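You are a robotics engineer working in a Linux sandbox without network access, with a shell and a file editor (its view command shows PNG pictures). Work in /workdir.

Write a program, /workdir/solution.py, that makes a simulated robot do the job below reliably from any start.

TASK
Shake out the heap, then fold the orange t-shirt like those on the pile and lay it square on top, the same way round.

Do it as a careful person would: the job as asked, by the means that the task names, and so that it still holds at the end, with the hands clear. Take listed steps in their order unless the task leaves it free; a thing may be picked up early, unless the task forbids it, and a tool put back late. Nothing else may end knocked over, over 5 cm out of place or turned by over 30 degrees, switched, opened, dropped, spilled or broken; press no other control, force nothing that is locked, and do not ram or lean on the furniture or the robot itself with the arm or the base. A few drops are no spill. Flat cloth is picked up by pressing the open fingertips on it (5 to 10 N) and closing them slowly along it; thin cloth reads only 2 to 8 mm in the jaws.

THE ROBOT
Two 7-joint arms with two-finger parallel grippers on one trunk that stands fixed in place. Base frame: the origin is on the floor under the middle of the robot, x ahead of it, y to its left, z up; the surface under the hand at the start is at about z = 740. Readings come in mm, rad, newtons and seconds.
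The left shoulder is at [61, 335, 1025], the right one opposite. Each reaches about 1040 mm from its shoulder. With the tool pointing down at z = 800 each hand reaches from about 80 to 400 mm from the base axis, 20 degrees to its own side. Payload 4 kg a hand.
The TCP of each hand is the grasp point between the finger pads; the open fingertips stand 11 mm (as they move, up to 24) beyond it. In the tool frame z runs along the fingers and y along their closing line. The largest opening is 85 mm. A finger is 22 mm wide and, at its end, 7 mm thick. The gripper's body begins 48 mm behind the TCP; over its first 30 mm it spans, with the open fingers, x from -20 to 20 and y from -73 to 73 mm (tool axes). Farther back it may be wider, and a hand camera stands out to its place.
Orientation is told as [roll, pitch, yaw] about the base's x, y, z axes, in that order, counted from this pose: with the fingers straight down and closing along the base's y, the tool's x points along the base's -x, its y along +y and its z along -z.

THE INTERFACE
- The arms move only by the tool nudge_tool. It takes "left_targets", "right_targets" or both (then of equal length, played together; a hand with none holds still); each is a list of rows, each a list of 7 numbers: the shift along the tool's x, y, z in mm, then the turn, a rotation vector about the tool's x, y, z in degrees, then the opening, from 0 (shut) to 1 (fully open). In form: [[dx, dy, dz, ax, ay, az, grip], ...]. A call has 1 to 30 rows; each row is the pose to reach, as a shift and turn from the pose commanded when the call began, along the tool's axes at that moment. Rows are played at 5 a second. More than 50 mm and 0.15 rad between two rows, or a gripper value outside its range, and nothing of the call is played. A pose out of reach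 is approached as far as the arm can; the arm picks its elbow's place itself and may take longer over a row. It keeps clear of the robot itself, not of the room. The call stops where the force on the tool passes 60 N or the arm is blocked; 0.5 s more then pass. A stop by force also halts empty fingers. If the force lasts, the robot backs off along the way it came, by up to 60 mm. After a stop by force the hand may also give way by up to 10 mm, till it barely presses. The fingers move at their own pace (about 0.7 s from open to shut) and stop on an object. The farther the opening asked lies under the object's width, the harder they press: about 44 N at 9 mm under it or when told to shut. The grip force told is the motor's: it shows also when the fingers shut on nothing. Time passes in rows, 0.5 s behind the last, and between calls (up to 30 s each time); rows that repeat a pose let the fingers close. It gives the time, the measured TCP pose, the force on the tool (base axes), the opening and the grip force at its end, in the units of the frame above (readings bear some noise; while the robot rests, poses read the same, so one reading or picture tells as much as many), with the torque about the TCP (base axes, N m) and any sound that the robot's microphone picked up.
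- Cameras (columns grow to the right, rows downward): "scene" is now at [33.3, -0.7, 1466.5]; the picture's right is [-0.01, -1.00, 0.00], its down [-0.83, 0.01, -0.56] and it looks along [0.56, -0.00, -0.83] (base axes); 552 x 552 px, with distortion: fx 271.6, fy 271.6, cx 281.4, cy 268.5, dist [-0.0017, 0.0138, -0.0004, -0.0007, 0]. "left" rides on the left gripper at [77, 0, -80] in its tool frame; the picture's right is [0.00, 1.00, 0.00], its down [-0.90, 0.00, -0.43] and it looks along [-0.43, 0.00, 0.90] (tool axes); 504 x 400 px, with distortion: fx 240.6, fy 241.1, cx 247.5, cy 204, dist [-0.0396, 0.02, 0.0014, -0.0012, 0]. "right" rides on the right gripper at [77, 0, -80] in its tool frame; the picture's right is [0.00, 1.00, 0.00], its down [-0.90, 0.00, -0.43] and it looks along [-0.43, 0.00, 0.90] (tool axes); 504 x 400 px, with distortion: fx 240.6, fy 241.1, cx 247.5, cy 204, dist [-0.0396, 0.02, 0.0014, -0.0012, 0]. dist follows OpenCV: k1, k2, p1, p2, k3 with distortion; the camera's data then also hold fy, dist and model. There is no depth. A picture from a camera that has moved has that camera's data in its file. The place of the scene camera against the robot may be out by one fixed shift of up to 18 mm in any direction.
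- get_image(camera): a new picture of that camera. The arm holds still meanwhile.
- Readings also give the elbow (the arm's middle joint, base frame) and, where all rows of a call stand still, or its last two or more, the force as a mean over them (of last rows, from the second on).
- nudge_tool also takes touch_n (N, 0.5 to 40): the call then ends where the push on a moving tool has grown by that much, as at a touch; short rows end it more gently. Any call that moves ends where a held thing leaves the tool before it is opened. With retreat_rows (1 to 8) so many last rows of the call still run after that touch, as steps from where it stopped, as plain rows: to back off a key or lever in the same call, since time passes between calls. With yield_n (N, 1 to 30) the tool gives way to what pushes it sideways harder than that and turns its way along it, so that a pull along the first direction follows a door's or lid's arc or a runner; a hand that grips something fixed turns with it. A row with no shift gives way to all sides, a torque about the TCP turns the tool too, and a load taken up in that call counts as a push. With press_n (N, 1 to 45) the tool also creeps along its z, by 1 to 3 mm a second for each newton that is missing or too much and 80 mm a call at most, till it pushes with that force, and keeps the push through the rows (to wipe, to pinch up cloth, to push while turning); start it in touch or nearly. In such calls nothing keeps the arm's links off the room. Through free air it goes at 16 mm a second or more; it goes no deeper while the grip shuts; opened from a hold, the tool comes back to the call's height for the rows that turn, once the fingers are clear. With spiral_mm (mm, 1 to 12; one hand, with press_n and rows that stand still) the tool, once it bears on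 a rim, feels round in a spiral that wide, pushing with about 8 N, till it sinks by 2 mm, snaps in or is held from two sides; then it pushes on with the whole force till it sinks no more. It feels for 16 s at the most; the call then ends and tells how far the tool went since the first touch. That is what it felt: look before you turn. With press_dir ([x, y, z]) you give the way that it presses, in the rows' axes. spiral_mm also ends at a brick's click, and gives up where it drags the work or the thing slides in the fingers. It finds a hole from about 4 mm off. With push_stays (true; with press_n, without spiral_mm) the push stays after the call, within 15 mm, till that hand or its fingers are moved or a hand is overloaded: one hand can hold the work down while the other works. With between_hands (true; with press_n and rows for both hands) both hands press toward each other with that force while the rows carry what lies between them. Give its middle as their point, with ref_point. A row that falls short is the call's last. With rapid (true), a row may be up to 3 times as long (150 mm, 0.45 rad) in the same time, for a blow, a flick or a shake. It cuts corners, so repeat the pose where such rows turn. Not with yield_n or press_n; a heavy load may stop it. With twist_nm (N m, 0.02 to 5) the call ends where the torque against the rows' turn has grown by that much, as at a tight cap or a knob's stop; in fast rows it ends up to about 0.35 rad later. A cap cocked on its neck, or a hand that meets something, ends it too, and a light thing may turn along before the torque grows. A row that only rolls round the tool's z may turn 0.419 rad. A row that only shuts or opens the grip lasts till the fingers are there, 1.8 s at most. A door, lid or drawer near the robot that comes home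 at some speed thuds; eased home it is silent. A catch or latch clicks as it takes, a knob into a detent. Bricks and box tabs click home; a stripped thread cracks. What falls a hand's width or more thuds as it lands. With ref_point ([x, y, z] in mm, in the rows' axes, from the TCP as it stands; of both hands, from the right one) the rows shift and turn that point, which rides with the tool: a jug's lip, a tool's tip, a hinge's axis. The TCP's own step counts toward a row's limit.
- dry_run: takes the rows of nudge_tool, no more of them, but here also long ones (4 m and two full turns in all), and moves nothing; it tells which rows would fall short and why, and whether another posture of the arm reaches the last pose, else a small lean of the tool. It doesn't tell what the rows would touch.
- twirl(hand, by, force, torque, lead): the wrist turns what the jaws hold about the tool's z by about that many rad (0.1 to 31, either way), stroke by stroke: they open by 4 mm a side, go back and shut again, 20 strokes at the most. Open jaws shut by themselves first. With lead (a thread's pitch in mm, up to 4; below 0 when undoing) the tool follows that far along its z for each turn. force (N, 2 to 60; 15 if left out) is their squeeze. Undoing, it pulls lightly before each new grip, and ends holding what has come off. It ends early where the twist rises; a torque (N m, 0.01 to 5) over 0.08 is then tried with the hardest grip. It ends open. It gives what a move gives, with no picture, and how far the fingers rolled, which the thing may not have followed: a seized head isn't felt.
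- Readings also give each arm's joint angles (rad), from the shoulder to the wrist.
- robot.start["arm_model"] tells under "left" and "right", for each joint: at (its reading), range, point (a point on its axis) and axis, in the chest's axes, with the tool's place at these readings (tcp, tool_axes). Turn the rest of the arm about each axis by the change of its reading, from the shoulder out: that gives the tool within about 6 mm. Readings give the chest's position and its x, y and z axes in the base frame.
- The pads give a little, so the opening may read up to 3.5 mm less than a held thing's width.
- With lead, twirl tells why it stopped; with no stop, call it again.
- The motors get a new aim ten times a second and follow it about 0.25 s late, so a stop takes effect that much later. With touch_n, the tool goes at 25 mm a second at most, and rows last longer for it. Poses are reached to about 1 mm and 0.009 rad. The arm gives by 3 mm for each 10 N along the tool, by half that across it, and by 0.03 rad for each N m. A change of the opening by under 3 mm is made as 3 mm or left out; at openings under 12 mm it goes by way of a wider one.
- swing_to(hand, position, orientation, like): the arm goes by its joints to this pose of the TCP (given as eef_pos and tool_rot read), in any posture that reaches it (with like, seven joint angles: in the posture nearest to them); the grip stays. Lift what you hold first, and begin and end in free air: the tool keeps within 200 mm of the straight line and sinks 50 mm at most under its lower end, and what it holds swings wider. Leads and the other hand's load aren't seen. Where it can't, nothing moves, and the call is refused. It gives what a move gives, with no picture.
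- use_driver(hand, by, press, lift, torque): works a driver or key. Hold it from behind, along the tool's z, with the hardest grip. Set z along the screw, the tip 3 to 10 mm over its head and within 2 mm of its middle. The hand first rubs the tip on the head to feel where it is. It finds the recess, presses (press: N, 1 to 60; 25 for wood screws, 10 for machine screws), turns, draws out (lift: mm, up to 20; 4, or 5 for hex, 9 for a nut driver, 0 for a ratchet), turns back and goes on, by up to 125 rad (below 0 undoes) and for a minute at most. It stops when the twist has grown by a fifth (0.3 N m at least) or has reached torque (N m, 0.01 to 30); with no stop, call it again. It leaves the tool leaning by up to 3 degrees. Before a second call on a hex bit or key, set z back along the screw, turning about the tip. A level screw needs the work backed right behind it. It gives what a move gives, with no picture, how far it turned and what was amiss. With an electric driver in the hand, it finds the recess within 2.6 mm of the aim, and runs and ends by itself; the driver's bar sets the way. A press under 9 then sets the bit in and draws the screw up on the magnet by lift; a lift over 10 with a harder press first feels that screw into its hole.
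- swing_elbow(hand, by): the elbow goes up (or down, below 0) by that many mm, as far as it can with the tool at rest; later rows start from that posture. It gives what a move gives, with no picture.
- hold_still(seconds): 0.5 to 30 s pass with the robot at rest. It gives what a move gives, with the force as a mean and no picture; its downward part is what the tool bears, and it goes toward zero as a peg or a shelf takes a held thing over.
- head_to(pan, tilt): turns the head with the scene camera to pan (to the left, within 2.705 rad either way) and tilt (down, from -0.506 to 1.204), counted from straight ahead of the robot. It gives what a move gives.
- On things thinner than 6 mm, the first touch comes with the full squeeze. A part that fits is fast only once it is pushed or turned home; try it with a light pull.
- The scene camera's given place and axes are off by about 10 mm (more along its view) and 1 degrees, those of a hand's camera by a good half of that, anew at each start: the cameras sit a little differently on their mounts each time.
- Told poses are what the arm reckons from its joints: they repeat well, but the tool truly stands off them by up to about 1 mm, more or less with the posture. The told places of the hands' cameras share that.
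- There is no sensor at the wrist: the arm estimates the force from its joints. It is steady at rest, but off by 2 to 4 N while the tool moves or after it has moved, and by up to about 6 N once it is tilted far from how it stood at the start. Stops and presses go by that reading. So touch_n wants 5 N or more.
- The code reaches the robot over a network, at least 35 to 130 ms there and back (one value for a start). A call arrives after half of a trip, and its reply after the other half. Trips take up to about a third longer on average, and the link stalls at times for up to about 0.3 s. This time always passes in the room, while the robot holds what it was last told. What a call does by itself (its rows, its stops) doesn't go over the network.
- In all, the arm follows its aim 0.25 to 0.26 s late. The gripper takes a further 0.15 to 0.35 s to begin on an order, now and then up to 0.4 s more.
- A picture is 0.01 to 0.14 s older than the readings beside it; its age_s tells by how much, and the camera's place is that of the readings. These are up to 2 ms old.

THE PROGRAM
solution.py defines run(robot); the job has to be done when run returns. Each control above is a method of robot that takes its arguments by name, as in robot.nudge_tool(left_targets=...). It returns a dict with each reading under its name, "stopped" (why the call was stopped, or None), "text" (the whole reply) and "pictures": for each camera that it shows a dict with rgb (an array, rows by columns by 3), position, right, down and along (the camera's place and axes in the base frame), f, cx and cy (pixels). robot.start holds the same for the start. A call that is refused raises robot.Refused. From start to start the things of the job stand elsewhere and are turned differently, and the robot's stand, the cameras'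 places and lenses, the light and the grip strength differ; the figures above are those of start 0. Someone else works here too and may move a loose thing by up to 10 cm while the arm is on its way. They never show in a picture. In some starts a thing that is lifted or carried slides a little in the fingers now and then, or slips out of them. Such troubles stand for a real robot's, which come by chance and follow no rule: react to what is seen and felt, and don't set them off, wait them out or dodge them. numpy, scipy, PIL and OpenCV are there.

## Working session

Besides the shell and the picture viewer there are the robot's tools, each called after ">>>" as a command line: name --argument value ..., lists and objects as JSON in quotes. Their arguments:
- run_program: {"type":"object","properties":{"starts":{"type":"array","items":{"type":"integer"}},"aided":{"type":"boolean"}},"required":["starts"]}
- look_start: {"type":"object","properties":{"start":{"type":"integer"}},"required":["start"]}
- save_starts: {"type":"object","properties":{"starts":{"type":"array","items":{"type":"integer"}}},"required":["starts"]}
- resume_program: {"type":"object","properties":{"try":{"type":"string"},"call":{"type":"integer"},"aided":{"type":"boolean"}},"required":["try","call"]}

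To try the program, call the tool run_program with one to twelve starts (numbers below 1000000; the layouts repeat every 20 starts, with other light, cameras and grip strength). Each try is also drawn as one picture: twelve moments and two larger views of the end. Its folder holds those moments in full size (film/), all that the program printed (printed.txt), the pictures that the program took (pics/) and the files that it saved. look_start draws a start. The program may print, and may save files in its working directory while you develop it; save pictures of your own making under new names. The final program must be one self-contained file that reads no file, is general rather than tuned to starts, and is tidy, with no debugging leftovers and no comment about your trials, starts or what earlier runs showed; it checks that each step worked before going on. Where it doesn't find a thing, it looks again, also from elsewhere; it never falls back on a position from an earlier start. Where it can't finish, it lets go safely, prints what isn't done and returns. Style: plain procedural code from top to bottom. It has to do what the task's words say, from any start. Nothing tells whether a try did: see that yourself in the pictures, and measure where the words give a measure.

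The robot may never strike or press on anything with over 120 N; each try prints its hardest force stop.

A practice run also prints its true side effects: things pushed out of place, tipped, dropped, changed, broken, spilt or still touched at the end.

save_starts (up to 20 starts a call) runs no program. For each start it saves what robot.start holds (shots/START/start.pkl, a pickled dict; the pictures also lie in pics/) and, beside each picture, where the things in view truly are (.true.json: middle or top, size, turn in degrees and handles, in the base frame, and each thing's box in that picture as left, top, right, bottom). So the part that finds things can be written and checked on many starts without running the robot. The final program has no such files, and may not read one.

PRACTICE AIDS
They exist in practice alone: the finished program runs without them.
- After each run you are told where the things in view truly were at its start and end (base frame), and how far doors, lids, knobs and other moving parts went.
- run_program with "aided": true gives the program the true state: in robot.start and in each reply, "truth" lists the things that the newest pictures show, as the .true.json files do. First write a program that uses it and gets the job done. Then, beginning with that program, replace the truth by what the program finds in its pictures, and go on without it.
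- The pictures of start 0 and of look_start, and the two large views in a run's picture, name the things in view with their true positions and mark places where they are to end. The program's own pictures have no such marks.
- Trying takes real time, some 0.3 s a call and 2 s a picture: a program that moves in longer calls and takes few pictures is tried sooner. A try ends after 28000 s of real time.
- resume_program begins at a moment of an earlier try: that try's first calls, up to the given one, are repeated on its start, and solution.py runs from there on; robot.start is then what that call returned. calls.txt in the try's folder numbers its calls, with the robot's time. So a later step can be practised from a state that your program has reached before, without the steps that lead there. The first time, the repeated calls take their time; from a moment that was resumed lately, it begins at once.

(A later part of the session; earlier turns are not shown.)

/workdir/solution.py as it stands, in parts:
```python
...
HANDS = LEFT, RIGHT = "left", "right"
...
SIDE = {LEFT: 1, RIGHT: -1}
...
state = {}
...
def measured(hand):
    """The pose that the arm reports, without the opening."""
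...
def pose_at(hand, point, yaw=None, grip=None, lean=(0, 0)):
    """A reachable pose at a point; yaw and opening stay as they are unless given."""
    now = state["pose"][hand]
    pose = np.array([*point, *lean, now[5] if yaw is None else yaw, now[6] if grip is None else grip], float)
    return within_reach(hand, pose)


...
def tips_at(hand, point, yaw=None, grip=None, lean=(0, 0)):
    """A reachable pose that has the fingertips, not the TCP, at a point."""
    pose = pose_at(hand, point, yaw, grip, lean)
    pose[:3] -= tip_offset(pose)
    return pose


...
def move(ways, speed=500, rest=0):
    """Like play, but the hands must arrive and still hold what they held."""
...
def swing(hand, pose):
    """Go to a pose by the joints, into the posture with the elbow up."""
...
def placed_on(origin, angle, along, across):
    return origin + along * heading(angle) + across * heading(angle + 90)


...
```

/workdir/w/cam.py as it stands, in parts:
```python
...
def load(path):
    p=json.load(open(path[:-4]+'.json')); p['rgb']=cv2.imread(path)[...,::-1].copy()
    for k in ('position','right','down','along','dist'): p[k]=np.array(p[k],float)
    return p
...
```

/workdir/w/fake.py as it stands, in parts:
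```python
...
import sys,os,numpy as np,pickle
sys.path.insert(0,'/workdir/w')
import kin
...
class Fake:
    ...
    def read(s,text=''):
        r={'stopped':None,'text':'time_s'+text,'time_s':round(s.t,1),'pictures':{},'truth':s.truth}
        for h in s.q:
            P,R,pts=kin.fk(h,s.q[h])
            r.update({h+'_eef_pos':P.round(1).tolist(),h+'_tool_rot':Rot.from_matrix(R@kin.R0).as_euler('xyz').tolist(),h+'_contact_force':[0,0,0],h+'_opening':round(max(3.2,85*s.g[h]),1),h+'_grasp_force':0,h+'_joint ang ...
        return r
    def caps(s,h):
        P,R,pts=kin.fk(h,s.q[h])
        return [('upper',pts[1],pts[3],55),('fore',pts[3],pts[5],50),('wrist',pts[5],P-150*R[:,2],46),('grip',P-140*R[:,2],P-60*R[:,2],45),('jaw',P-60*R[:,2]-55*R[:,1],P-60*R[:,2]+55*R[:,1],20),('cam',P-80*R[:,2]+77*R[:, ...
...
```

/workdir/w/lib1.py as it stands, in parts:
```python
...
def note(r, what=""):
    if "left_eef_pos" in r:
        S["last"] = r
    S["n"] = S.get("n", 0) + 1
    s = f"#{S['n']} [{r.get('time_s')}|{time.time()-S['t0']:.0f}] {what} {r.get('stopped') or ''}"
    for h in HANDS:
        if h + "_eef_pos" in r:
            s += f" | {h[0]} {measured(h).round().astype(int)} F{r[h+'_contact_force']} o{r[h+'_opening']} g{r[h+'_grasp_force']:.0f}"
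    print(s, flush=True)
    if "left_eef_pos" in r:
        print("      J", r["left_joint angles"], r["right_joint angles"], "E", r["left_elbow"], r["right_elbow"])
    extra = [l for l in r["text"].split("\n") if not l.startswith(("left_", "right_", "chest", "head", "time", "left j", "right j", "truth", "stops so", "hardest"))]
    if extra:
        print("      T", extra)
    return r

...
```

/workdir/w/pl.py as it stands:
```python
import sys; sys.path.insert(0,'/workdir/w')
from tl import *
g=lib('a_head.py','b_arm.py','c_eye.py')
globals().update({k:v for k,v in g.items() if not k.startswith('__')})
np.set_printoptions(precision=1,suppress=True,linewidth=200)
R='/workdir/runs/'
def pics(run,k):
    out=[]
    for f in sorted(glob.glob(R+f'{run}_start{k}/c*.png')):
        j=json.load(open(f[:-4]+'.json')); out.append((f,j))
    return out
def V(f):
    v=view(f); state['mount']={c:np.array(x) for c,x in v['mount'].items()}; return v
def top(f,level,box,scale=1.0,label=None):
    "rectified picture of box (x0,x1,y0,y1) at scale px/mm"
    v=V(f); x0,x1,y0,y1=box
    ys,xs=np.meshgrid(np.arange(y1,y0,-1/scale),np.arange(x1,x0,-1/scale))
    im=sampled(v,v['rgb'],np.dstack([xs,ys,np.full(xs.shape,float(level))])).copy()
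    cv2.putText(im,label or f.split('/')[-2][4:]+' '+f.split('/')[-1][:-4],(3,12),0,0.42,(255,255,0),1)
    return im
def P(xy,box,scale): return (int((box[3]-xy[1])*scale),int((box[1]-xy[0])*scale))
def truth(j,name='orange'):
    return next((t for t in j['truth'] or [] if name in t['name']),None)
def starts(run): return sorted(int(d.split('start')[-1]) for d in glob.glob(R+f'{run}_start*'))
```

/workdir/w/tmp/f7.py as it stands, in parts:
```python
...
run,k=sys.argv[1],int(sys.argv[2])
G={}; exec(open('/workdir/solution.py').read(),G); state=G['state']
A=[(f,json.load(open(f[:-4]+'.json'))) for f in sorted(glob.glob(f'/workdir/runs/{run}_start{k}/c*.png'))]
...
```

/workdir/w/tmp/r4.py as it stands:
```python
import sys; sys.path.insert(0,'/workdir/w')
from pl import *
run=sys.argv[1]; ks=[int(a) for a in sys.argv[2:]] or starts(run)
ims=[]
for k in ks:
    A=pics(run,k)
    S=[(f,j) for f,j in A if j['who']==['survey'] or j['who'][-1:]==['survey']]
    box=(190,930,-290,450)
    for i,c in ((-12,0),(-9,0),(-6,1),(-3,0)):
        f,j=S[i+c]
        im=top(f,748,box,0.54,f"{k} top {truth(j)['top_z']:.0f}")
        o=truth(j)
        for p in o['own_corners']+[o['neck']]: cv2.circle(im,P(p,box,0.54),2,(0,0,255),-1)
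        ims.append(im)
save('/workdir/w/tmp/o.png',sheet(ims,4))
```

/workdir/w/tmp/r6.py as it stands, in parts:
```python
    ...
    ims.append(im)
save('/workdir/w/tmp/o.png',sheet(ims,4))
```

```bash
cd /workdir; python - <<'E'
import json,glob
for k in (0,1,5):
    f=sorted(glob.glob(f'shots/{k}/**/*scene*.true.json',recursive=True))[0]
    for t in json.load(open(f)) if isinstance(json.load(open(f)),list) else json.load(open(f)).values():
        print(k,{a:b for a,b in t.items() if a in('name','centre','size','yaw','top','foot_top_z')} if isinstance(t,dict) else t)
E
cd w; cat > tmp/v1.py <<'E'
import sys,os; sys.path.insert(0,'/workdir/w'); os.chdir('/workdir/w/tmp')
import numpy as np,json,glob
import kin
from fake import Fake
G={}; exec(open('/workdir/solution.py').read(),G); state=G['state']; globals().update({k:v for k,v in G.items() if not k.startswith('__')})
for k in range(20):
    f=sorted(glob.glob(f'/workdir/shots/{k}/**/*.true.json',recursive=True))
    t=[t for ff in f for t in json.load(open(ff)) if 'teal' in t['name']][0]
    c=np.array(t['centre'][:2]); a=(t['yaw']+90+90)%180-90
    r=Fake(k); state.update(robot=r,reading=r.start,pose={},held=[])
    for h in HANDS: state['pose'][h]=np.r_[measured(h),0]
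    swing('left',pose_at('left',[480,225,1280],0)); swing('right',pose_at('right',[480,-75,1280],0))
    move({h:pose_at(h,[490,80+SIDE[h]*97,1170],-90*SIDE[h],0,(-8,-45 if h==LEFT else -12)) for h in HANDS})
    txt=''
    for al,z in ((185,360),(165,300),(-70,65),(-130,22)):
        move({h:tips_at(h,[*placed_on(c,a,al,SIDE[h]*97),779+z],a-90*SIDE[h],0,(0,-58 if h==LEFT else -18)) for h in HANDS},200); txt+=state['reading']['text'][6:].replace('\n',' ')
    cam=np.array([33,0,1466.]); out=[]
    for al in (0,60,95,130):
        p=np.r_[placed_on(c,a,al,137),790]; ray=cam+np.linspace(0,1,80)[:,None]*(p-cam); tt=np.linspace(0,1,20)[:,None]
        out.append(min((int(np.linalg.norm(ray[:,None]-(u+tt*(v-u))[None],axis=2).min()-rr),n) for h in HANDS for n,u,v,rr in r.caps(h)))
    print(k,c,round(a),out,state['reading']['left_elbow'],txt)
E
python tmp/v1.py
```

```text
0 0.0
0 [{'name': 'orange t-shirt', 'centre': [453.0, -55.0, 784.0], 'corners': [[345.0, 17.0, 750.0], [390.0, -130.0, 802.0], [543.0, -125.0, 743.0], [519.0, 90.0, 747.0]], 'top_z': 884.0, 'own_corners': [[547.0, -47.0, 743.0], [443.0, -73.0, 742.0], [534.0, 71.0, 752.0], [522.0, -114.0, 741.0]], 'lies_open': 0.12, 'neck': [344.0, -23.0, 744.0], 'box': [257, 241, 339, 316]}, {'name': 'folded teal t-shirt', 'centre': [468.0, -407.0, 769.0], 'size': [286.0, 372.0, 20.0], 'yaw': -81.0, 'tilt': 0, 'foot_top_z': [760.0, 779.0], 'box': [362, 229, 497, 336]}, {'name': 'folded black t-shirt', 'centre': [481.0, -391.0, 749.0], 'size': [286.0, 372.0, 20.0], 'yaw': -84.0, 'tilt': 0, 'foot_top_z': [736.0, 762.0], 'box': [360, 236, 487, 336]}]
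1 0.0
1 [{'name': 'orange t-shirt', 'centre': [454.0, -54.0, 784.0], 'corners': [[345.0, 17.0, 750.0], [390.0, -130.0, 802.0], [543.0, -125.0, 743.0], [519.0, 91.0, 747.0]], 'top_z': 884.0, 'own_corners': [[547.0, -47.0, 743.0], [443.0, -73.0, 742.0], [534.0, 71.0, 752.0], [522.0, -114.0, 741.0]], 'lies_open': 0.12, 'neck': [344.0, -23.0, 744.0], 'box': [277, 212, 348, 274]}, {'name': 'folded teal t-shirt', 'centre': [409.0, -481.0, 769.0], 'size': [286.0, 372.0, 20.0], 'yaw': -98.0, 'tilt': 0, 'foot_top_z': [760.0, 779.0], 'box': [401, 225, 501, 340]}, {'name': 'folded black t-shirt', 'centre': [425.0, -481.0, 749.0], 'size': [286.0, 372.0, 20.0], 'yaw': -101.0, 'tilt': 0, 'foot_top_z': [736.0, 762.0], 'box': [393, 228, 489, 340]}, {'name': 'screen spray', 'centre': [290.0, 456.0, 795.0], 'size': [30.0, 30.0, 102.0], 'yaw': -90.0, 'tilt': 0, 'foot_top_z': [744.0, 846.0], 'box': [141, 249, 164, 270]}]
5 0.0
5 [{'name': 'orange t-shirt', 'centre': [453.0, -55.0, 784.0], 'corners': [[345.0, 17.0, 750.0], [390.0, -130.0, 802.0], [543.0, -125.0, 743.0], [519.0, 90.0, 747.0]], 'top_z': 884.0, 'own_corners': [[547.0, -47.0, 743.0], [443.0, -73.0, 742.0], [534.0, 71.0, 752.0], [522.0, -114.0, 741.0]], 'lies_open': 0.12, 'neck': [344.0, -23.0, 744.0], 'box': [253, 241, 322, 305]}, {'name': 'folded teal t-shirt', 'centre': [429.0, -512.0, 769.0], 'size': [286.0, 372.0, 20.0], 'yaw': -89.0, 'tilt': 0, 'foot_top_z': [760.0, 779.0], 'box': [373, 235, 487, 324]}, {'name': 'folded black t-shirt', 'centre': [447.0, -507.0, 749.0], 'size': [286.0, 372.0, 20.0], 'yaw': -92.0, 'tilt': 0, 'foot_top_z': [736.0, 762.0], 'box': [371, 239, 478, 323]}]Traceback (most recent call last):
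  File "/workdir/w/tmp/v1.py", line 8, in <module>
    t=[t for ff in f for t in json.load(open(ff)) if 'teal' in t['name']][0]
                                                               ~^^^^^^^^
TypeError: string indices must be integers, not 'str'
```

```bash
cd /workdir; python - <<'E'
import json,glob
for k in range(20):
    seen={}
    for f in sorted(glob.glob(f'shots/{k}/**/*.true.json',recursive=True)):
        d=json.load(open(f)); L=[v for v in d.values() if isinstance(v,list)][0]
        for t in L:
            if 't-shirt' not in t['name']: seen[t['name']]=(t['centre'],t.get('size'),t.get('yaw'))
    print(k,seen)
E
cd w; sed -i "s/for t in json.load(open(ff)) if/for t in [v for v in json.load(open(ff)).values() if isinstance(v,list)][0] if/" tmp/v1.py; python tmp/v1.py
```

```text
0 {}
1 {'screen spray': ([290.0, 456.0, 795.0], [30.0, 30.0, 102.0], -90.0)}
2 {}
3 {}
4 {'screen spray': ([290.0, 456.0, 795.0], [30.0, 30.0, 102.0], -90.0), 'putty pot': ([375.0, 483.0, 769.0], [50.0, 50.0, 50.0], -90.0)}
5 {}
6 {'screen spray': ([290.0, 456.0, 795.0], [30.0, 30.0, 102.0], -90.0), 'putty pot': ([375.0, 483.0, 769.0], [50.0, 50.0, 50.0], -90.0)}
7 {'screen spray': ([290.0, 456.0, 795.0], [30.0, 30.0, 102.0], -90.0), 'putty pot': ([375.0, 483.0, 769.0], [50.0, 50.0, 50.0], -90.0)}
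8 {'putty pot': ([375.0, 483.0, 769.0], [50.0, 50.0, 50.0], -90.0), 'screen spray': ([290.0, 456.0, 795.0], [30.0, 30.0, 102.0], -90.0), 'green cloth': ([705.0, 453.0, 758.0], None, None)}
9 {}
10 {}
11 {}
12 {}
13 {'screen spray': ([290.0, 456.0, 795.0], [30.0, 30.0, 102.0], -90.0), 'putty pot': ([375.0, 483.0, 769.0], [50.0, 50.0, 50.0], -90.0)}
14 {}
15 {}
16 {'screen spray': ([290.0, 456.0, 795.0], [30.0, 30.0, 102.0], -90.0)}
17 {}
18 {}
19 {}
0 [ 468. -407.] 9 [(-13, 'cam'), (23, 'cam'), (45, 'cam'), (61, 'wrist')] [465.0, 220.0, 1053.0] 
1 [ 409. -481.] -8 [(14, 'cam'), (49, 'cam'), (69, 'cam'), (87, 'cam')] [444.0, 168.0, 1086.0] 
2 [ 423. -502.] -9 [(11, 'cam'), (47, 'cam'), (66, 'cam'), (84, 'cam')] [440.0, 160.0, 1085.0] 
3 [ 493. -452.] 10 [(-4, 'cam'), (22, 'wrist'), (36, 'wrist'), (48, 'wrist')] [449.0, 181.0, 1084.0] 
4 [ 485. -545.] 3 [(-1, 'wrist'), (24, 'wrist'), (37, 'wrist'), (49, 'fore')] [407.0, 107.0, 1109.0]  wall -552 wall -555
5 [ 429. -512.] 1 [(8, 'cam'), (41, 'wrist'), (56, 'wrist'), (69, 'wrist')] [421.0, 127.0, 1098.0] 
6 [ 483. -487.] 12 [(-8, 'wrist'), (16, 'wrist'), (29, 'wrist'), (41, 'fore')] [426.0, 138.0, 1102.0] 
7 [ 497. -506.] -6 [(-6, 'cam'), (27, 'cam'), (47, 'cam'), (65, 'cam')] [454.0, 183.0, 1033.0] 
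8 [ 506. -469.] -4 [(-11, 'cam'), (23, 'cam'), (42, 'cam'), (60, 'cam')] [458.0, 205.0, 1079.0] Traceback (most recent call last):
  File "/workdir/w/tmp/v1.py", line 8, in <module>
    t=[t for ff in f for t in [v for v in json.load(open(ff)).values() if isinstance(v,list)][0] if 'teal' in t['name']][0]
      ~~~~~~~~~~~~~~~~~~~~~~~~~~~~~~~~~~~~~~~~~~~~~~~~~~~~~~~~~~~~~~~~~~~~~~~~~~~~~~~~~~~~~~~~~~~~~~~~~~~~~~~~~~~~~~~~~~^^^
IndexError: list index out of range
```

View /workdir/runs/010_start17/c067_scene.png

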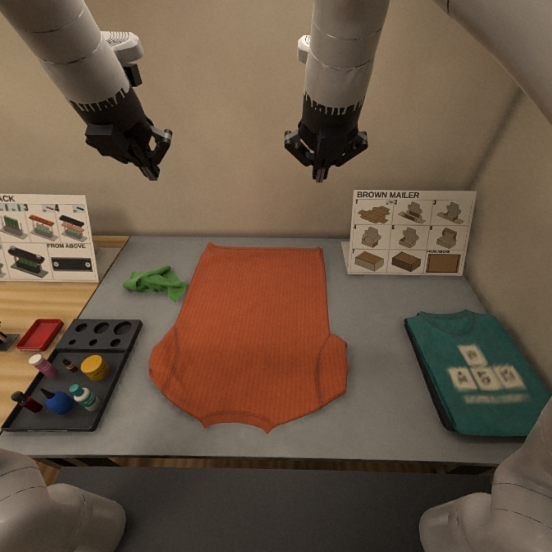

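>>> run_program --starts '[1,2,3,4,5,6,7,10,11,12,15,17]' --aided true

```text
start 1: the program ran to its end; ended at 268 s after 152 calls; force stops 0; side effects: none; picture: runs/011_start1/film.png
truly, at the start (base frame, mm): orange t-shirt middle [454.0, -54.0, 784.0], its own corners (two of the hem, then the upper outer ends) [[547.0, -47.0, 743.0], [443.0, -73.0, 742.0], [534.0, 71.0, 752.0], [522.0, -114.0, 741.0]], the middle of its top edge [344.0, -23.0, 744.0], 12% lying open; folded teal t-shirt middle [409.0, -481.0, 769.0], turned -98.0 degrees; folded black t-shirt middle [425.0, -481.0, 749.0], turned -101.0 degrees; screen spray middle [290.0, 456.0, 795.0], turned -90.0 degrees
truly, at the end (base frame, mm): orange t-shirt middle [402.0, -490.0, 789.0], its own corners (two of the hem, then the upper outer ends) [[539.0, -413.0, 787.0], [501.0, -647.0, 762.0], [487.0, -516.0, 786.0], [517.0, -428.0, 796.0]], the middle of its top edge [594.0, -518.0, 778.0], 31% lying open; folded teal t-shirt middle [409.0, -481.0, 769.0], turned -98.0 degrees; folded black t-shirt middle [425.0, -481.0, 749.0], turned -101.0 degrees
variant 1 {'left': (135, 24, 28, 12), 'right': (175, 24, 50, 35)} {'left': -45, 'right': -12} 40
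overhang [15.9  2.   8.4 36.7] fill 0.89 printed True
Not done: it does not match the edges of the pile

start 2: the program ran to its end; ended at 280 s after 158 calls; force stops 0; side effects: none; picture: runs/011_start2/film.png
truly, at the start (base frame, mm): orange t-shirt middle [454.0, -54.0, 784.0], its own corners (two of the hem, then the upper outer ends) [[547.0, -47.0, 743.0], [443.0, -73.0, 742.0], [534.0, 71.0, 752.0], [522.0, -114.0, 741.0]], the middle of its top edge [344.0, -23.0, 744.0], 12% lying open; folded teal t-shirt middle [423.0, -502.0, 769.0], turned -99.0 degrees; folded black t-shirt middle [439.0, -501.0, 749.0], turned -101.0 degrees
truly, at the end (base frame, mm): orange t-shirt middle [412.0, -513.0, 790.0], its own corners (two of the hem, then the upper outer ends) [[558.0, -430.0, 789.0], [505.0, -698.0, 743.0], [503.0, -583.0, 792.0], [493.0, -478.0, 791.0]], the middle of its top edge [596.0, -533.0, 781.0], 32% lying open; folded teal t-shirt middle [423.0, -502.0, 769.0], turned -99.0 degrees; folded black t-shirt middle [439.0, -501.0, 749.0], turned -101.0 degrees
variant 2 {'left': (175, 24, 28, 35), 'right': (135, 38, 50, 12)} {'left': -45, 'right': -12} 30
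overhang [11.3 -1.6  7.2 36. ] fill 0.91 printed True
Not done: it does not match the edges of the pile

start 3: the program ran to its end; ended at 260 s after 148 calls; force stops 0; side effects: none; picture: runs/011_start3/film.png
truly, at the start (base frame, mm): orange t-shirt middle [454.0, -54.0, 784.0], its own corners (two of the hem, then the upper outer ends) [[547.0, -47.0, 743.0], [443.0, -73.0, 742.0], [534.0, 71.0, 752.0], [522.0, -114.0, 741.0]], the middle of its top edge [344.0, -23.0, 744.0], 12% lying open; folded teal t-shirt middle [493.0, -452.0, 769.0], turned -80.0 degrees; folded black t-shirt middle [507.0, -436.0, 749.0], turned -83.0 degrees
truly, at the end (base frame, mm): orange t-shirt middle [477.0, -461.0, 791.0], its own corners (two of the hem, then the upper outer ends) [[573.0, -369.0, 790.0], [628.0, -578.0, 761.0], [571.0, -474.0, 791.0], [563.0, -363.0, 800.0]], the middle of its top edge [669.0, -436.0, 781.0], 32% lying open; folded teal t-shirt middle [493.0, -452.0, 769.0], turned -80.0 degrees; folded black t-shirt middle [507.0, -436.0, 749.0], turned -83.0 degrees
variant 3 {'left': (135, 38, 28, 12), 'right': (175, 38, 50, 35)} {'left': -45, 'right': -12} 40
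overhang [10.4  7.2 17.1 31.6] fill 0.87 printed True
Not done: it does not match the edges of the pile

start 4: the program ran to its end; ended at 274 s after 153 calls; force stops 0; side effects: none; picture: runs/011_start4/film.png
truly, at the start (base frame, mm): orange t-shirt middle [437.0, -9.0, 784.0], its own corners (two of the hem, then the upper outer ends) [[343.0, -17.0, 743.0], [447.0, 9.0, 742.0], [356.0, -135.0, 752.0], [368.0, 50.0, 741.0]], the middle of its top edge [546.0, -41.0, 744.0], 12% lying open; screen spray middle [290.0, 456.0, 795.0], turned -90.0 degrees; putty pot middle [375.0, 483.0, 769.0], turned -90.0 degrees; folded teal t-shirt middle [485.0, -545.0, 769.0], turned -87.0 degrees; folded black t-shirt middle [501.0, -538.0, 749.0], turned -90.0 degrees
truly, at the end (base frame, mm): orange t-shirt middle [476.0, -553.0, 792.0], its own corners (two of the hem, then the upper outer ends) [[570.0, -453.0, 790.0], [625.0, -689.0, 763.0], [568.0, -636.0, 797.0], [561.0, -477.0, 799.0]], the middle of its top edge [661.0, -542.0, 781.0], 31% lying open; folded teal t-shirt middle [485.0, -545.0, 769.0], turned -87.0 degrees; folded black t-shirt middle [501.0, -538.0, 749.0], turned -90.0 degrees
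variant 4 {'left': (175, 38, 28, 35), 'right': (135, 24, 28, 35)} {'left': -22, 'right': 0} 30
overhang [ 5.8  4.3  8.6 21.5] fill 0.91 printed True
Not done: it does not match the edges of the pile

start 5: the program ran to its end; ended at 282 s after 153 calls; force stops 0; side effects: none; picture: runs/011_start5/film.png
truly, at the start (base frame, mm): orange t-shirt middle [453.0, -55.0, 784.0], its own corners (two of the hem, then the upper outer ends) [[547.0, -47.0, 743.0], [443.0, -73.0, 742.0], [534.0, 71.0, 752.0], [522.0, -114.0, 741.0]], the middle of its top edge [344.0, -23.0, 744.0], 12% lying open; folded teal t-shirt middle [429.0, -512.0, 769.0], turned -89.0 degrees; folded black t-shirt middle [447.0, -507.0, 749.0], turned -92.0 degrees
truly, at the end (base frame, mm): orange t-shirt middle [426.0, -518.0, 791.0], its own corners (two of the hem, then the upper outer ends) [[521.0, -421.0, 784.0], [542.0, -667.0, 758.0], [514.0, -536.0, 787.0], [514.0, -370.0, 794.0]], the middle of its top edge [615.0, -536.0, 780.0], 32% lying open; folded teal t-shirt middle [429.0, -512.0, 769.0], turned -89.0 degrees; folded black t-shirt middle [447.0, -507.0, 749.0], turned -92.0 degrees
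variant 5 {'left': (135, 24, 50, 12), 'right': (175, 24, 28, 12)} {'left': -22, 'right': 0} 40
overhang [ 7.6 -7.  28.3 41.2] fill 0.86 printed True
Not done: it does not match the edges of the pile

start 6: the program ran to its end; ended at 293 s after 155 calls; force stops 0; side effects: none; picture: runs/011_start6/film.png
truly, at the start (base frame, mm): orange t-shirt middle [454.0, -54.0, 784.0], its own corners (two of the hem, then the upper outer ends) [[547.0, -47.0, 743.0], [443.0, -73.0, 742.0], [534.0, 71.0, 752.0], [522.0, -114.0, 741.0]], the middle of its top edge [344.0, -23.0, 744.0], 12% lying open; folded teal t-shirt middle [483.0, -487.0, 769.0], turned -78.0 degrees; folded black t-shirt middle [496.0, -473.0, 749.0], turned -81.0 degrees; screen spray middle [290.0, 456.0, 795.0], turned -90.0 degrees; putty pot middle [375.0, 483.0, 769.0], turned -90.0 degrees
truly, at the end (base frame, mm): orange t-shirt middle [479.0, -510.0, 789.0], its own corners (two of the hem, then the upper outer ends) [[605.0, -355.0, 789.0], [630.0, -649.0, 752.0], [552.0, -631.0, 791.0], [545.0, -405.0, 792.0]], the middle of its top edge [660.0, -481.0, 781.0], 32% lying open; folded teal t-shirt middle [483.0, -487.0, 769.0], turned -78.0 degrees; folded black t-shirt middle [496.0, -473.0, 749.0], turned -81.0 degrees
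variant 6 {'left': (175, 24, 50, 35), 'right': (135, 38, 28, 35)} {'left': -22, 'right': 0} 30
overhang [ 9.4  2.3 13.6 48.7] fill 0.86 printed True
Not done: it does not match the edges of the pile

start 7: the program ran to its end; ended at 274 s after 144 calls; force stops 0; side effects: none; picture: runs/011_start7/film.png
truly, at the start (base frame, mm): orange t-shirt middle [437.0, -9.0, 784.0], its own corners (two of the hem, then the upper outer ends) [[343.0, -17.0, 743.0], [447.0, 9.0, 742.0], [356.0, -134.0, 752.0], [368.0, 50.0, 741.0]], the middle of its top edge [546.0, -41.0, 744.0], 12% lying open; folded teal t-shirt middle [497.0, -506.0, 769.0], turned -96.0 degrees; folded black t-shirt middle [513.0, -508.0, 749.0], turned -99.0 degrees; screen spray middle [290.0, 456.0, 795.0], turned -90.0 degrees; putty pot middle [375.0, 483.0, 769.0], turned -90.0 degrees
truly, at the end (base frame, mm): orange t-shirt middle [495.0, -514.0, 792.0], its own corners (two of the hem, then the upper outer ends) [[622.0, -405.0, 802.0], [609.0, -651.0, 786.0], [563.0, -609.0, 800.0], [575.0, -423.0, 806.0]], the middle of its top edge [677.0, -539.0, 781.0], 30% lying open; folded teal t-shirt middle [497.0, -506.0, 769.0], turned -96.0 degrees; folded black t-shirt middle [513.0, -508.0, 749.0], turned -99.0 degrees
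variant 7 {'left': (135, 38, 50, 12), 'right': (175, 38, 28, 12)} {'left': -45, 'right': -12} 40
overhang [ 9.7 -9.2  5.  33.7] fill 0.90 printed True
Not done: it does not match the edges of the pile

start 10: the program ran to its end; ended at 263 s after 146 calls; force stops 0; side effects: none; picture: runs/011_start10/film.png
truly, at the start (base frame, mm): orange t-shirt middle [454.0, -54.0, 784.0], its own corners (two of the hem, then the upper outer ends) [[547.0, -47.0, 743.0], [443.0, -73.0, 742.0], [534.0, 71.0, 752.0], [522.0, -114.0, 741.0]], the middle of its top edge [344.0, -23.0, 744.0], 12% lying open; folded teal t-shirt middle [481.0, -508.0, 769.0], turned -89.0 degrees; folded black t-shirt middle [498.0, -503.0, 749.0], turned -91.0 degrees
truly, at the end (base frame, mm): orange t-shirt middle [467.0, -520.0, 791.0], its own corners (two of the hem, then the upper outer ends) [[599.0, -436.0, 786.0], [578.0, -632.0, 795.0], [548.0, -663.0, 791.0], [566.0, -437.0, 795.0]], the middle of its top edge [655.0, -530.0, 781.0], 31% lying open; folded teal t-shirt middle [481.0, -508.0, 769.0], turned -89.0 degrees; folded black t-shirt middle [498.0, -503.0, 749.0], turned -91.0 degrees
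variant 10 {'left': (175, 38, 50, 35), 'right': (135, 24, 50, 35)} {'left': -45, 'right': -12} 30
overhang [12.  10.4  8.6 38.5] fill 0.88 printed True
Not done: it does not match the edges of the pile

start 11: the program ran to its end; ended at 288 s after 154 calls; force stops 0; side effects: none; picture: runs/011_start11/film.png
truly, at the start (base frame, mm): orange t-shirt middle [454.0, -54.0, 784.0], its own corners (two of the hem, then the upper outer ends) [[547.0, -47.0, 743.0], [443.0, -73.0, 742.0], [534.0, 71.0, 752.0], [522.0, -114.0, 741.0]], the middle of its top edge [344.0, -23.0, 744.0], 12% lying open; folded teal t-shirt middle [450.0, -528.0, 769.0], turned -84.0 degrees; folded black t-shirt middle [465.0, -517.0, 749.0], turned -87.0 degrees
truly, at the end (base frame, mm): orange t-shirt middle [445.0, -536.0, 792.0], its own corners (two of the hem, then the upper outer ends) [[571.0, -456.0, 790.0], [582.0, -619.0, 791.0], [547.0, -633.0, 803.0], [504.0, -453.0, 803.0]], the middle of its top edge [626.0, -515.0, 781.0], 29% lying open; folded teal t-shirt middle [450.0, -528.0, 769.0], turned -84.0 degrees; folded black t-shirt middle [465.0, -517.0, 749.0], turned -87.0 degrees
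variant 11 {'left': (135, 24, 28, 35), 'right': (175, 24, 50, 12)} {'left': -45, 'right': -12} 40
overhang [ 8.  -4.6  4.8 25.7] fill 0.90 printed True
Not done: it does not match the edges of the pile

start 12: the program ran to its end; ended at 265 s after 147 calls; force stops 0; side effects: none; picture: runs/011_start12/film.png
truly, at the start (base frame, mm): orange t-shirt middle [454.0, -54.0, 784.0], its own corners (two of the hem, then the upper outer ends) [[547.0, -47.0, 743.0], [443.0, -73.0, 742.0], [534.0, 71.0, 752.0], [522.0, -114.0, 741.0]], the middle of its top edge [344.0, -23.0, 744.0], 12% lying open; folded teal t-shirt middle [394.0, -401.0, 769.0], turned -86.0 degrees; folded black t-shirt middle [409.0, -393.0, 749.0], turned -89.0 degrees
truly, at the end (base frame, mm): orange t-shirt middle [382.0, -415.0, 789.0], its own corners (two of the hem, then the upper outer ends) [[514.0, -310.0, 791.0], [512.0, -581.0, 742.0], [467.0, -509.0, 787.0], [475.0, -402.0, 784.0]], the middle of its top edge [567.0, -418.0, 781.0], 32% lying open; folded teal t-shirt middle [394.0, -401.0, 769.0], turned -86.0 degrees; folded black t-shirt middle [409.0, -393.0, 749.0], turned -89.0 degrees
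variant 12 {'left': (175, 24, 28, 12), 'right': (135, 38, 50, 35)} {'left': -22, 'right': 0} 30
overhang [11.4 10.3 13.9 41.8] fill 0.87 printed True
Not done: it does not match the edges of the pile

start 15: the program ran to its end; ended at 276 s after 155 calls; force stops 0; side effects: none; picture: runs/011_start15/film.png
truly, at the start (base frame, mm): orange t-shirt middle [454.0, -54.0, 784.0], its own corners (two of the hem, then the upper outer ends) [[547.0, -47.0, 743.0], [443.0, -73.0, 742.0], [534.0, 71.0, 752.0], [522.0, -114.0, 741.0]], the middle of its top edge [344.0, -23.0, 744.0], 12% lying open; folded teal t-shirt middle [476.0, -522.0, 769.0], turned -92.0 degrees; folded black t-shirt middle [493.0, -522.0, 749.0], turned -95.0 degrees
truly, at the end (base frame, mm): orange t-shirt middle [455.0, -535.0, 791.0], its own corners (two of the hem, then the upper outer ends) [[574.0, -449.0, 783.0], [571.0, -677.0, 779.0], [544.0, -590.0, 791.0], [497.0, -491.0, 784.0]], the middle of its top edge [643.0, -549.0, 781.0], 32% lying open; folded teal t-shirt middle [476.0, -522.0, 769.0], turned -92.0 degrees; folded black t-shirt middle [493.0, -522.0, 749.0], turned -95.0 degrees
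variant 15 {'left': (135, 38, 28, 35), 'right': (175, 38, 50, 12)} {'left': -22, 'right': 0} 40
overhang [ 6.3  9.   8.6 35.5] fill 0.89 printed True
Not done: it does not match the edges of the pile

start 17: the program ran to its end; ended at 292 s after 155 calls; force stops 0; side effects: none; picture: runs/011_start17/film.png
truly, at the start (base frame, mm): orange t-shirt middle [454.0, -54.0, 784.0], its own corners (two of the hem, then the upper outer ends) [[547.0, -47.0, 743.0], [443.0, -73.0, 742.0], [534.0, 71.0, 752.0], [522.0, -114.0, 741.0]], the middle of its top edge [344.0, -23.0, 744.0], 12% lying open
truly, at the end (base frame, mm): orange t-shirt middle [402.0, -552.0, 791.0], its own corners (two of the hem, then the upper outer ends) [[545.0, -481.0, 792.0], [562.0, -693.0, 761.0], [482.0, -574.0, 790.0], [483.0, -465.0, 791.0]], the middle of its top edge [577.0, -536.0, 781.0], 29% lying open; folded teal t-shirt middle [415.0, -542.0, 769.0], turned -86.0 degrees; folded black t-shirt middle [430.0, -533.0, 749.0], turned -89.0 degrees
variant 17 {'left': (135, 24, 28, 12), 'right': (175, 38, 28, 35)} {'left': -22, 'right': 0} 30
overhang [ 4.8  3.5  7.7 28. ] fill 0.90 printed True
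Not done: it does not match the edges of the pile
```

```bash
cd /workdir/w; python tmp/r1.py 011; cp tmp/o.png tmp/o1.png; for k in 1 2 3 4 5 6 7 10 11 12 15 17; do echo "== $k"; grep "DEV laid\|TROUBLE\|!!\|DEV edge\|< rectangle" ../runs/011_start$k/log.txt | cut -c1-150 | tail -n +2; done; python tmp/r4.py 011 1 2 3 4
```

```text
1 corners [[-171, -140], [144, -167], [171, 132], [-167, 124]] neck [188.3 -10.9] top 815.0
2 corners [[-170, -149], [154, -167], [163, 128], [-163, 139]] neck [175.7  -3.6] top 816.0
3 corners [[-179, 133], [-165, -142], [132, -173], [162, 128]] neck [176.1 -14.8] top 821.0
4 corners [[-174, 135], [-162, -145], [161, -157], [160, 139]] neck [175.9  -6.2] top 816.0
5 corners [[-162, -142], [139, -182], [171, 131], [-159, 123]] neck [185.6 -27.2] top 818.0
6 corners [[-162, 128], [-171, -150], [131, -192], [160, 128]] neck [174.4 -30.9] top 821.0
7 corners [[-163, -138], [156, -170], [163, 128], [-150, 141]] neck [182.5 -14. ] top 819.0
10 corners [[-184, -137], [135, -174], [170, 121], [-166, 137]] neck [173.6 -25. ] top 815.0
11 corners [[-165, 130], [-168, -138], [140, -157], [164, 126]] neck [176.4  -5.5] top 814.0
12 corners [[-165, 140], [-183, -129], [134, -179], [164, 117]] neck [171.4 -29. ] top 821.0
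15 corners [[-177, 136], [-169, -146], [142, -171], [151, 131]] neck [167.8 -21.2] top 821.0
17 corners [[-162, 131], [-174, -141], [141, -157], [145, 140]] neck [162.   -5.3] top 813.0
== 1
      !! ["stopped in row 6 (left hand): the force on the tool changed by as much as was asked; the commanded pose now lies on the row's line, as far 
      !! ["stopped in row 5 (left hand): the force on the tool changed by as much as was asked; the commanded pose now lies on the row's line, as far 
      !! ["stopped in row 3 (right hand): the force on the tool changed by as much as was asked; the commanded pose now lies on the row's line, as far
  DEV edge left [2.9 1.3 3. ]
  DEV edge right [ 1.5  4.5 -2.2]
  < rectangle = ([566.5  61.5], 1.8, 673.9, 275.3)
  < rectangle = ([386.7  55.3], 0.7, 367.7, 286.1)
  < rectangle = ([ 403.9 -482. ], -8.3, 353.1, 272.7)
  < rectangle = ([386.7  55.3], 0.7, 367.7, 286.1)
  DEV laid skew 0 edge [133. 135. 136. 131. 125. 126.] width 291 short 10
  DEV laid skew 12 edge [152. 150. 143. 141. 136. 131.] width 291 short 0
== 2
      !! ["stopped in row 6 (right hand): the force on the tool changed by as much as was asked; the commanded pose now lies on the row's line, as far
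      !! ["stopped in row 5 (right hand): the force on the tool changed by as much as was asked; the commanded pose now lies on the row's line, as far
      !! ["stopped in row 4 (right hand): the force on the tool changed by as much as was asked; the commanded pose now lies on the row's line, as far
  DEV edge left [-0.6  4.5  2.3]
  DEV edge right [-0.1 10.2  2.2]
  < rectangle = ([568.3  72.6], 4.6, 685.4, 283.3)
  < rectangle = ([397.7  59.4], 5.3, 361.4, 285.9)
  < rectangle = ([ 417.4 -500.8], -9.0, 352.6, 271.1)
  < rectangle = ([397.7  59.4], 5.3, 361.4, 285.9)
  DEV laid skew 0 edge [136. 137. 138. 134. 133. 135.] width 284 short 3
== 3
      !! ["stopped in row 6 (left hand): the force on the tool changed by as much as was asked; the commanded pose now lies on the row's line, as far 
      !! ["stopped in row 5 (right hand): the force on the tool changed by as much as was asked; the commanded pose now lies on the row's line, as far
      !! ["stopped in row 3 (left hand): the force on the tool changed by as much as was asked; the commanded pose now lies on the row's line, as far 
  DEV edge left [  0.4  -7.7 -16.2]
  DEV edge right [ 0.4  0.9 -5.3]
  < rectangle = ([579.3  72.3], -4.1, 698.7, 279.0)
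  < rectangle = ([383.4  81. ], -7.8, 365.9, 290.9)
  < rectangle = ([ 488.5 -453.2], 9.0, 354.4, 273.0)
  < rectangle = ([383.4  81. ], -7.8, 365.9, 290.9)
  DEV laid skew 0 edge [161. 158. 154. 132. 127. 128.] width 292 short 0
== 4
      !! ["stopped in row 5 (right hand): the force on the tool changed by as much as was asked; the commanded pose now lies on the row's line, as far
      !! ["stopped in row 4 (left hand): the force on the tool changed by as much as was asked; the commanded pose now lies on the row's line, as far 
  DEV edge left [ 2.5 -0.1  1.2]
  DEV edge right [-4.4 -0.5 -1.8]
  < rectangle = ([591.7  98. ], 0.2, 679.9, 269.0)
  < rectangle = ([409.3  97.3], -1.1, 363.7, 273.1)
  < rectangle = ([ 482.8 -547.7], 2.3, 353.5, 275.3)
  < rectangle = ([409.3  97.3], -1.1, 363.7, 273.1)
  DEV laid skew 0 edge [146. 141. 131. 128. 133. 137.] width 288 short 6
  DEV laid skew 7 edge [152. 143. 142. 142. 151. 153.] width 288 short -6
  DEV laid skew 0 edge [144. 141. 144. 144. 151. 155.] width 288 short -3
== 5
      !! ["stopped in row 6 (left hand): the force on the tool changed by as much as was asked; the commanded pose now lies on the row's line, as far 
      !! ["stopped in row 6 (right hand): the force on the tool changed by as much as was asked; the commanded pose now lies on the row's line, as far
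      !! ["stopped in row 3 (right hand): the force on the tool changed by as much as was asked; the commanded pose now lies on the row's line, as far
  DEV edge left [3.9 2.4 4.3]
  DEV edge right [ 3.1  1.4 -2.6]
  < rectangle = ([599.  102.9], -6.3, 688.8, 276.0)
  < rectangle = ([436.  119.9], -6.5, 356.1, 297.2)
  < rectangle = ([ 428.4 -515.4], 0.8, 357.3, 273.1)
  < rectangle = ([436.  119.9], -6.5, 356.1, 297.2)
  DEV laid skew 0 edge [131. 132. 130. 118. 116. 116.] width 297 short 22
  DEV laid skew 26 edge [139. 138. 138. 132. 124. 124.] width 297 short 11
  DEV laid skew 38 edge [163. 156. 154. 152. 132. 134.] width 297 short -7
== 6
      !! ["stopped in row 5 (left hand): the force on the tool changed by as much as was asked; the commanded pose now lies on the row's line, as far 
      !! ["stopped in row 3 (right hand): the force on the tool changed by as much as was asked; the commanded pose now lies on the row's line, as far
  DEV edge left [ 1.4 -0.1  3.1]
  DEV edge right [2.4 6.3 4. ]
  < rectangle = ([568.4  51.2], 2.6, 688.7, 276.6)
  < rectangle = ([404.1  43.5], 3.4, 357.7, 287.8)
  < rectangle = ([ 481.  -488.7], 11.9, 354.6, 273.4)
  < rectangle = ([404.1  43.5], 3.4, 357.7, 287.8)
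  DEV laid skew 0 edge [136. 136. 136. 138. 137. 136.] width 291 short 6
  DEV laid skew 8 edge [161. 160. 158. 154. 158. 154.] width 291 short -16
  DEV laid skew -11 edge [152. 152. 153. 148. 149. 144.] width 291 short -8
== 7
      !! ["stopped in row 5 (left hand): the force on the tool changed by as much as was asked; the commanded pose now lies on the row's line, as far 
      !! ["stopped in row 3 (left hand): the force on the tool changed by as much as was asked; the commanded pose now lies on the row's line, as far 
  DEV edge left [0.5 4.9 3.7]
  DEV edge right [-2.2 -0.7  3.4]
  < rectangle = ([597.1  83.3], -5.4, 689.1, 273.1)
  < rectangle = ([429.5  98.8], -5.5, 352.7, 282.7)
  < rectangle = ([ 494.6 -506.5], -6.9, 354.2, 273.2)
  < rectangle = ([429.5  98.8], -5.5, 352.7, 282.7)
  DEV laid skew 0 edge [139. 136. 138. 135. 129. 129.] width 286 short 4
== 10
      !! ["stopped in row 5 (left hand): the force on the tool changed by as much as was asked; the commanded pose now lies on the row's line, as far 
      !! ["stopped in row 3 (left hand): the force on the tool changed by as much as was asked; the commanded pose now lies on the row's line, as far 
  DEV edge left [ 6.  -0.4  0.7]
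  DEV edge right [ 0.6  3.1 -1.7]
  < rectangle = ([566.9  69.7], 1.5, 686.1, 272.2)
  < rectangle = ([388.3  65.5], 0.9, 362.7, 287.1)
  < rectangle = ([ 475.4 -507.4], 1.0, 350.9, 271.2)
  < rectangle = ([388.3  65.5], 0.9, 362.7, 287.1)
  DEV laid skew 0 edge [148. 144. 142. 138. 131. 127.] width 288 short 1
== 11
      !! ["stopped in row 5 (right hand): the force on the tool changed by as much as was asked; the commanded pose now lies on the row's line, as far
      !! ["stopped in row 3 (right hand): the force on the tool changed by as much as was asked; the commanded pose now lies on the row's line, as far
  DEV edge left [0.2 3.2 5.5]
  DEV edge right [-0.4  3.6  2.6]
  < rectangle = ([559.   52.9], 0.1, 690.4, 272.0)
  < rectangle = ([386.4  50.5], -2.5, 355.6, 279.4)
  < rectangle = ([ 448.3 -530.4], 5.6, 356.0, 273.7)
  < rectangle = ([386.4  50.5], -2.5, 355.6, 279.4)
  DEV laid skew 0 edge [124. 126. 125. 125. 128. 131.] width 281 short 12
  DEV laid skew 14 edge [134. 135. 135. 134. 134. 136.] width 281 short 3
== 12
      !! ["stopped in row 6 (right hand): the force on the tool changed by as much as was asked; the commanded pose now lies on the row's line, as far
      !! ["stopped in row 5 (right hand): the force on the tool changed by as much as was asked; the commanded pose now lies on the row's line, as far
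      !! ["stopped in row 3 (right hand): the force on the tool changed by as much as was asked; the commanded pose now lies on the row's line, as far
  DEV edge left [ 3.3 -5.6  0.5]
  DEV edge right [-0.1  1.5  0.5]
  < rectangle = ([570.   63.5], 0.7, 689.8, 266.1)
  < rectangle = ([391.8  62.3], -2.1, 361.1, 281.4)
  < rectangle = ([ 391.6 -402.4], 3.6, 352.7, 270.7)
  < rectangle = ([391.8  62.3], -2.1, 361.1, 281.4)
  DEV laid skew 0 edge [155. 154. 154. 135. 135. 137.] width 289 short -4
== 15
      !! ["stopped in row 6 (left hand): the force on the tool changed by as much as was asked; the commanded pose now lies on the row's line, as far 
      !! ["stopped in row 5 (left hand): the force on the tool changed by as much as was asked; the commanded pose now lies on the row's line, as far 
      !! ["stopped in row 4 (right hand): the force on the tool changed by as much as was asked; the commanded pose now lies on the row's line, as far
  DEV edge left [10.8 14.4  8.2]
  DEV edge right [4.2 3.1 4.6]
  < rectangle = ([578.8  83.9], -0.4, 688.3, 283.0)
  < rectangle = ([411.   85.6], 2.2, 360.5, 291.4)
  < rectangle = ([ 471.9 -522.1], -2.6, 355.1, 274.4)
  < rectangle = ([411.   85.6], 2.2, 360.5, 291.4)
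  DEV laid skew 0 edge [137. 138. 137. 137. 138. 136.] width 291 short 5
== 17
      !! ["stopped in row 7 (left hand): the force on the tool changed by as much as was asked; the commanded pose now lies on the row's line, as far 
      !! ["stopped in row 6 (right hand): the force on the tool changed by as much as was asked; the commanded pose now lies on the row's line, as far
      !! ["stopped in row 4 (right hand): the force on the tool changed by as much as was asked; the commanded pose now lies on the row's line, as far
  DEV edge left [-4.6 -0.5 -2.8]
  DEV edge right [ 3.9  2.1 -0.5]
  < rectangle = ([571.8  78.5], 1.0, 690.1, 274.1)
  < rectangle = ([404.2  75.6], 1.3, 355.7, 281.2)
  < rectangle = ([ 411.6 -543.8], 3.7, 350.5, 271.7)
  < rectangle = ([404.2  75.6], 1.3, 355.7, 281.2)
  DEV laid skew 0 edge [133. 132. 132. 132. 132. 132.] width 291 short 10
  DEV laid skew 13 edge [131. 129. 130. 130. 132. 135.] width 291 short 12
  DEV laid skew 27 edge [140. 137. 137. 138. 139. 142.] width 291 short 4
```

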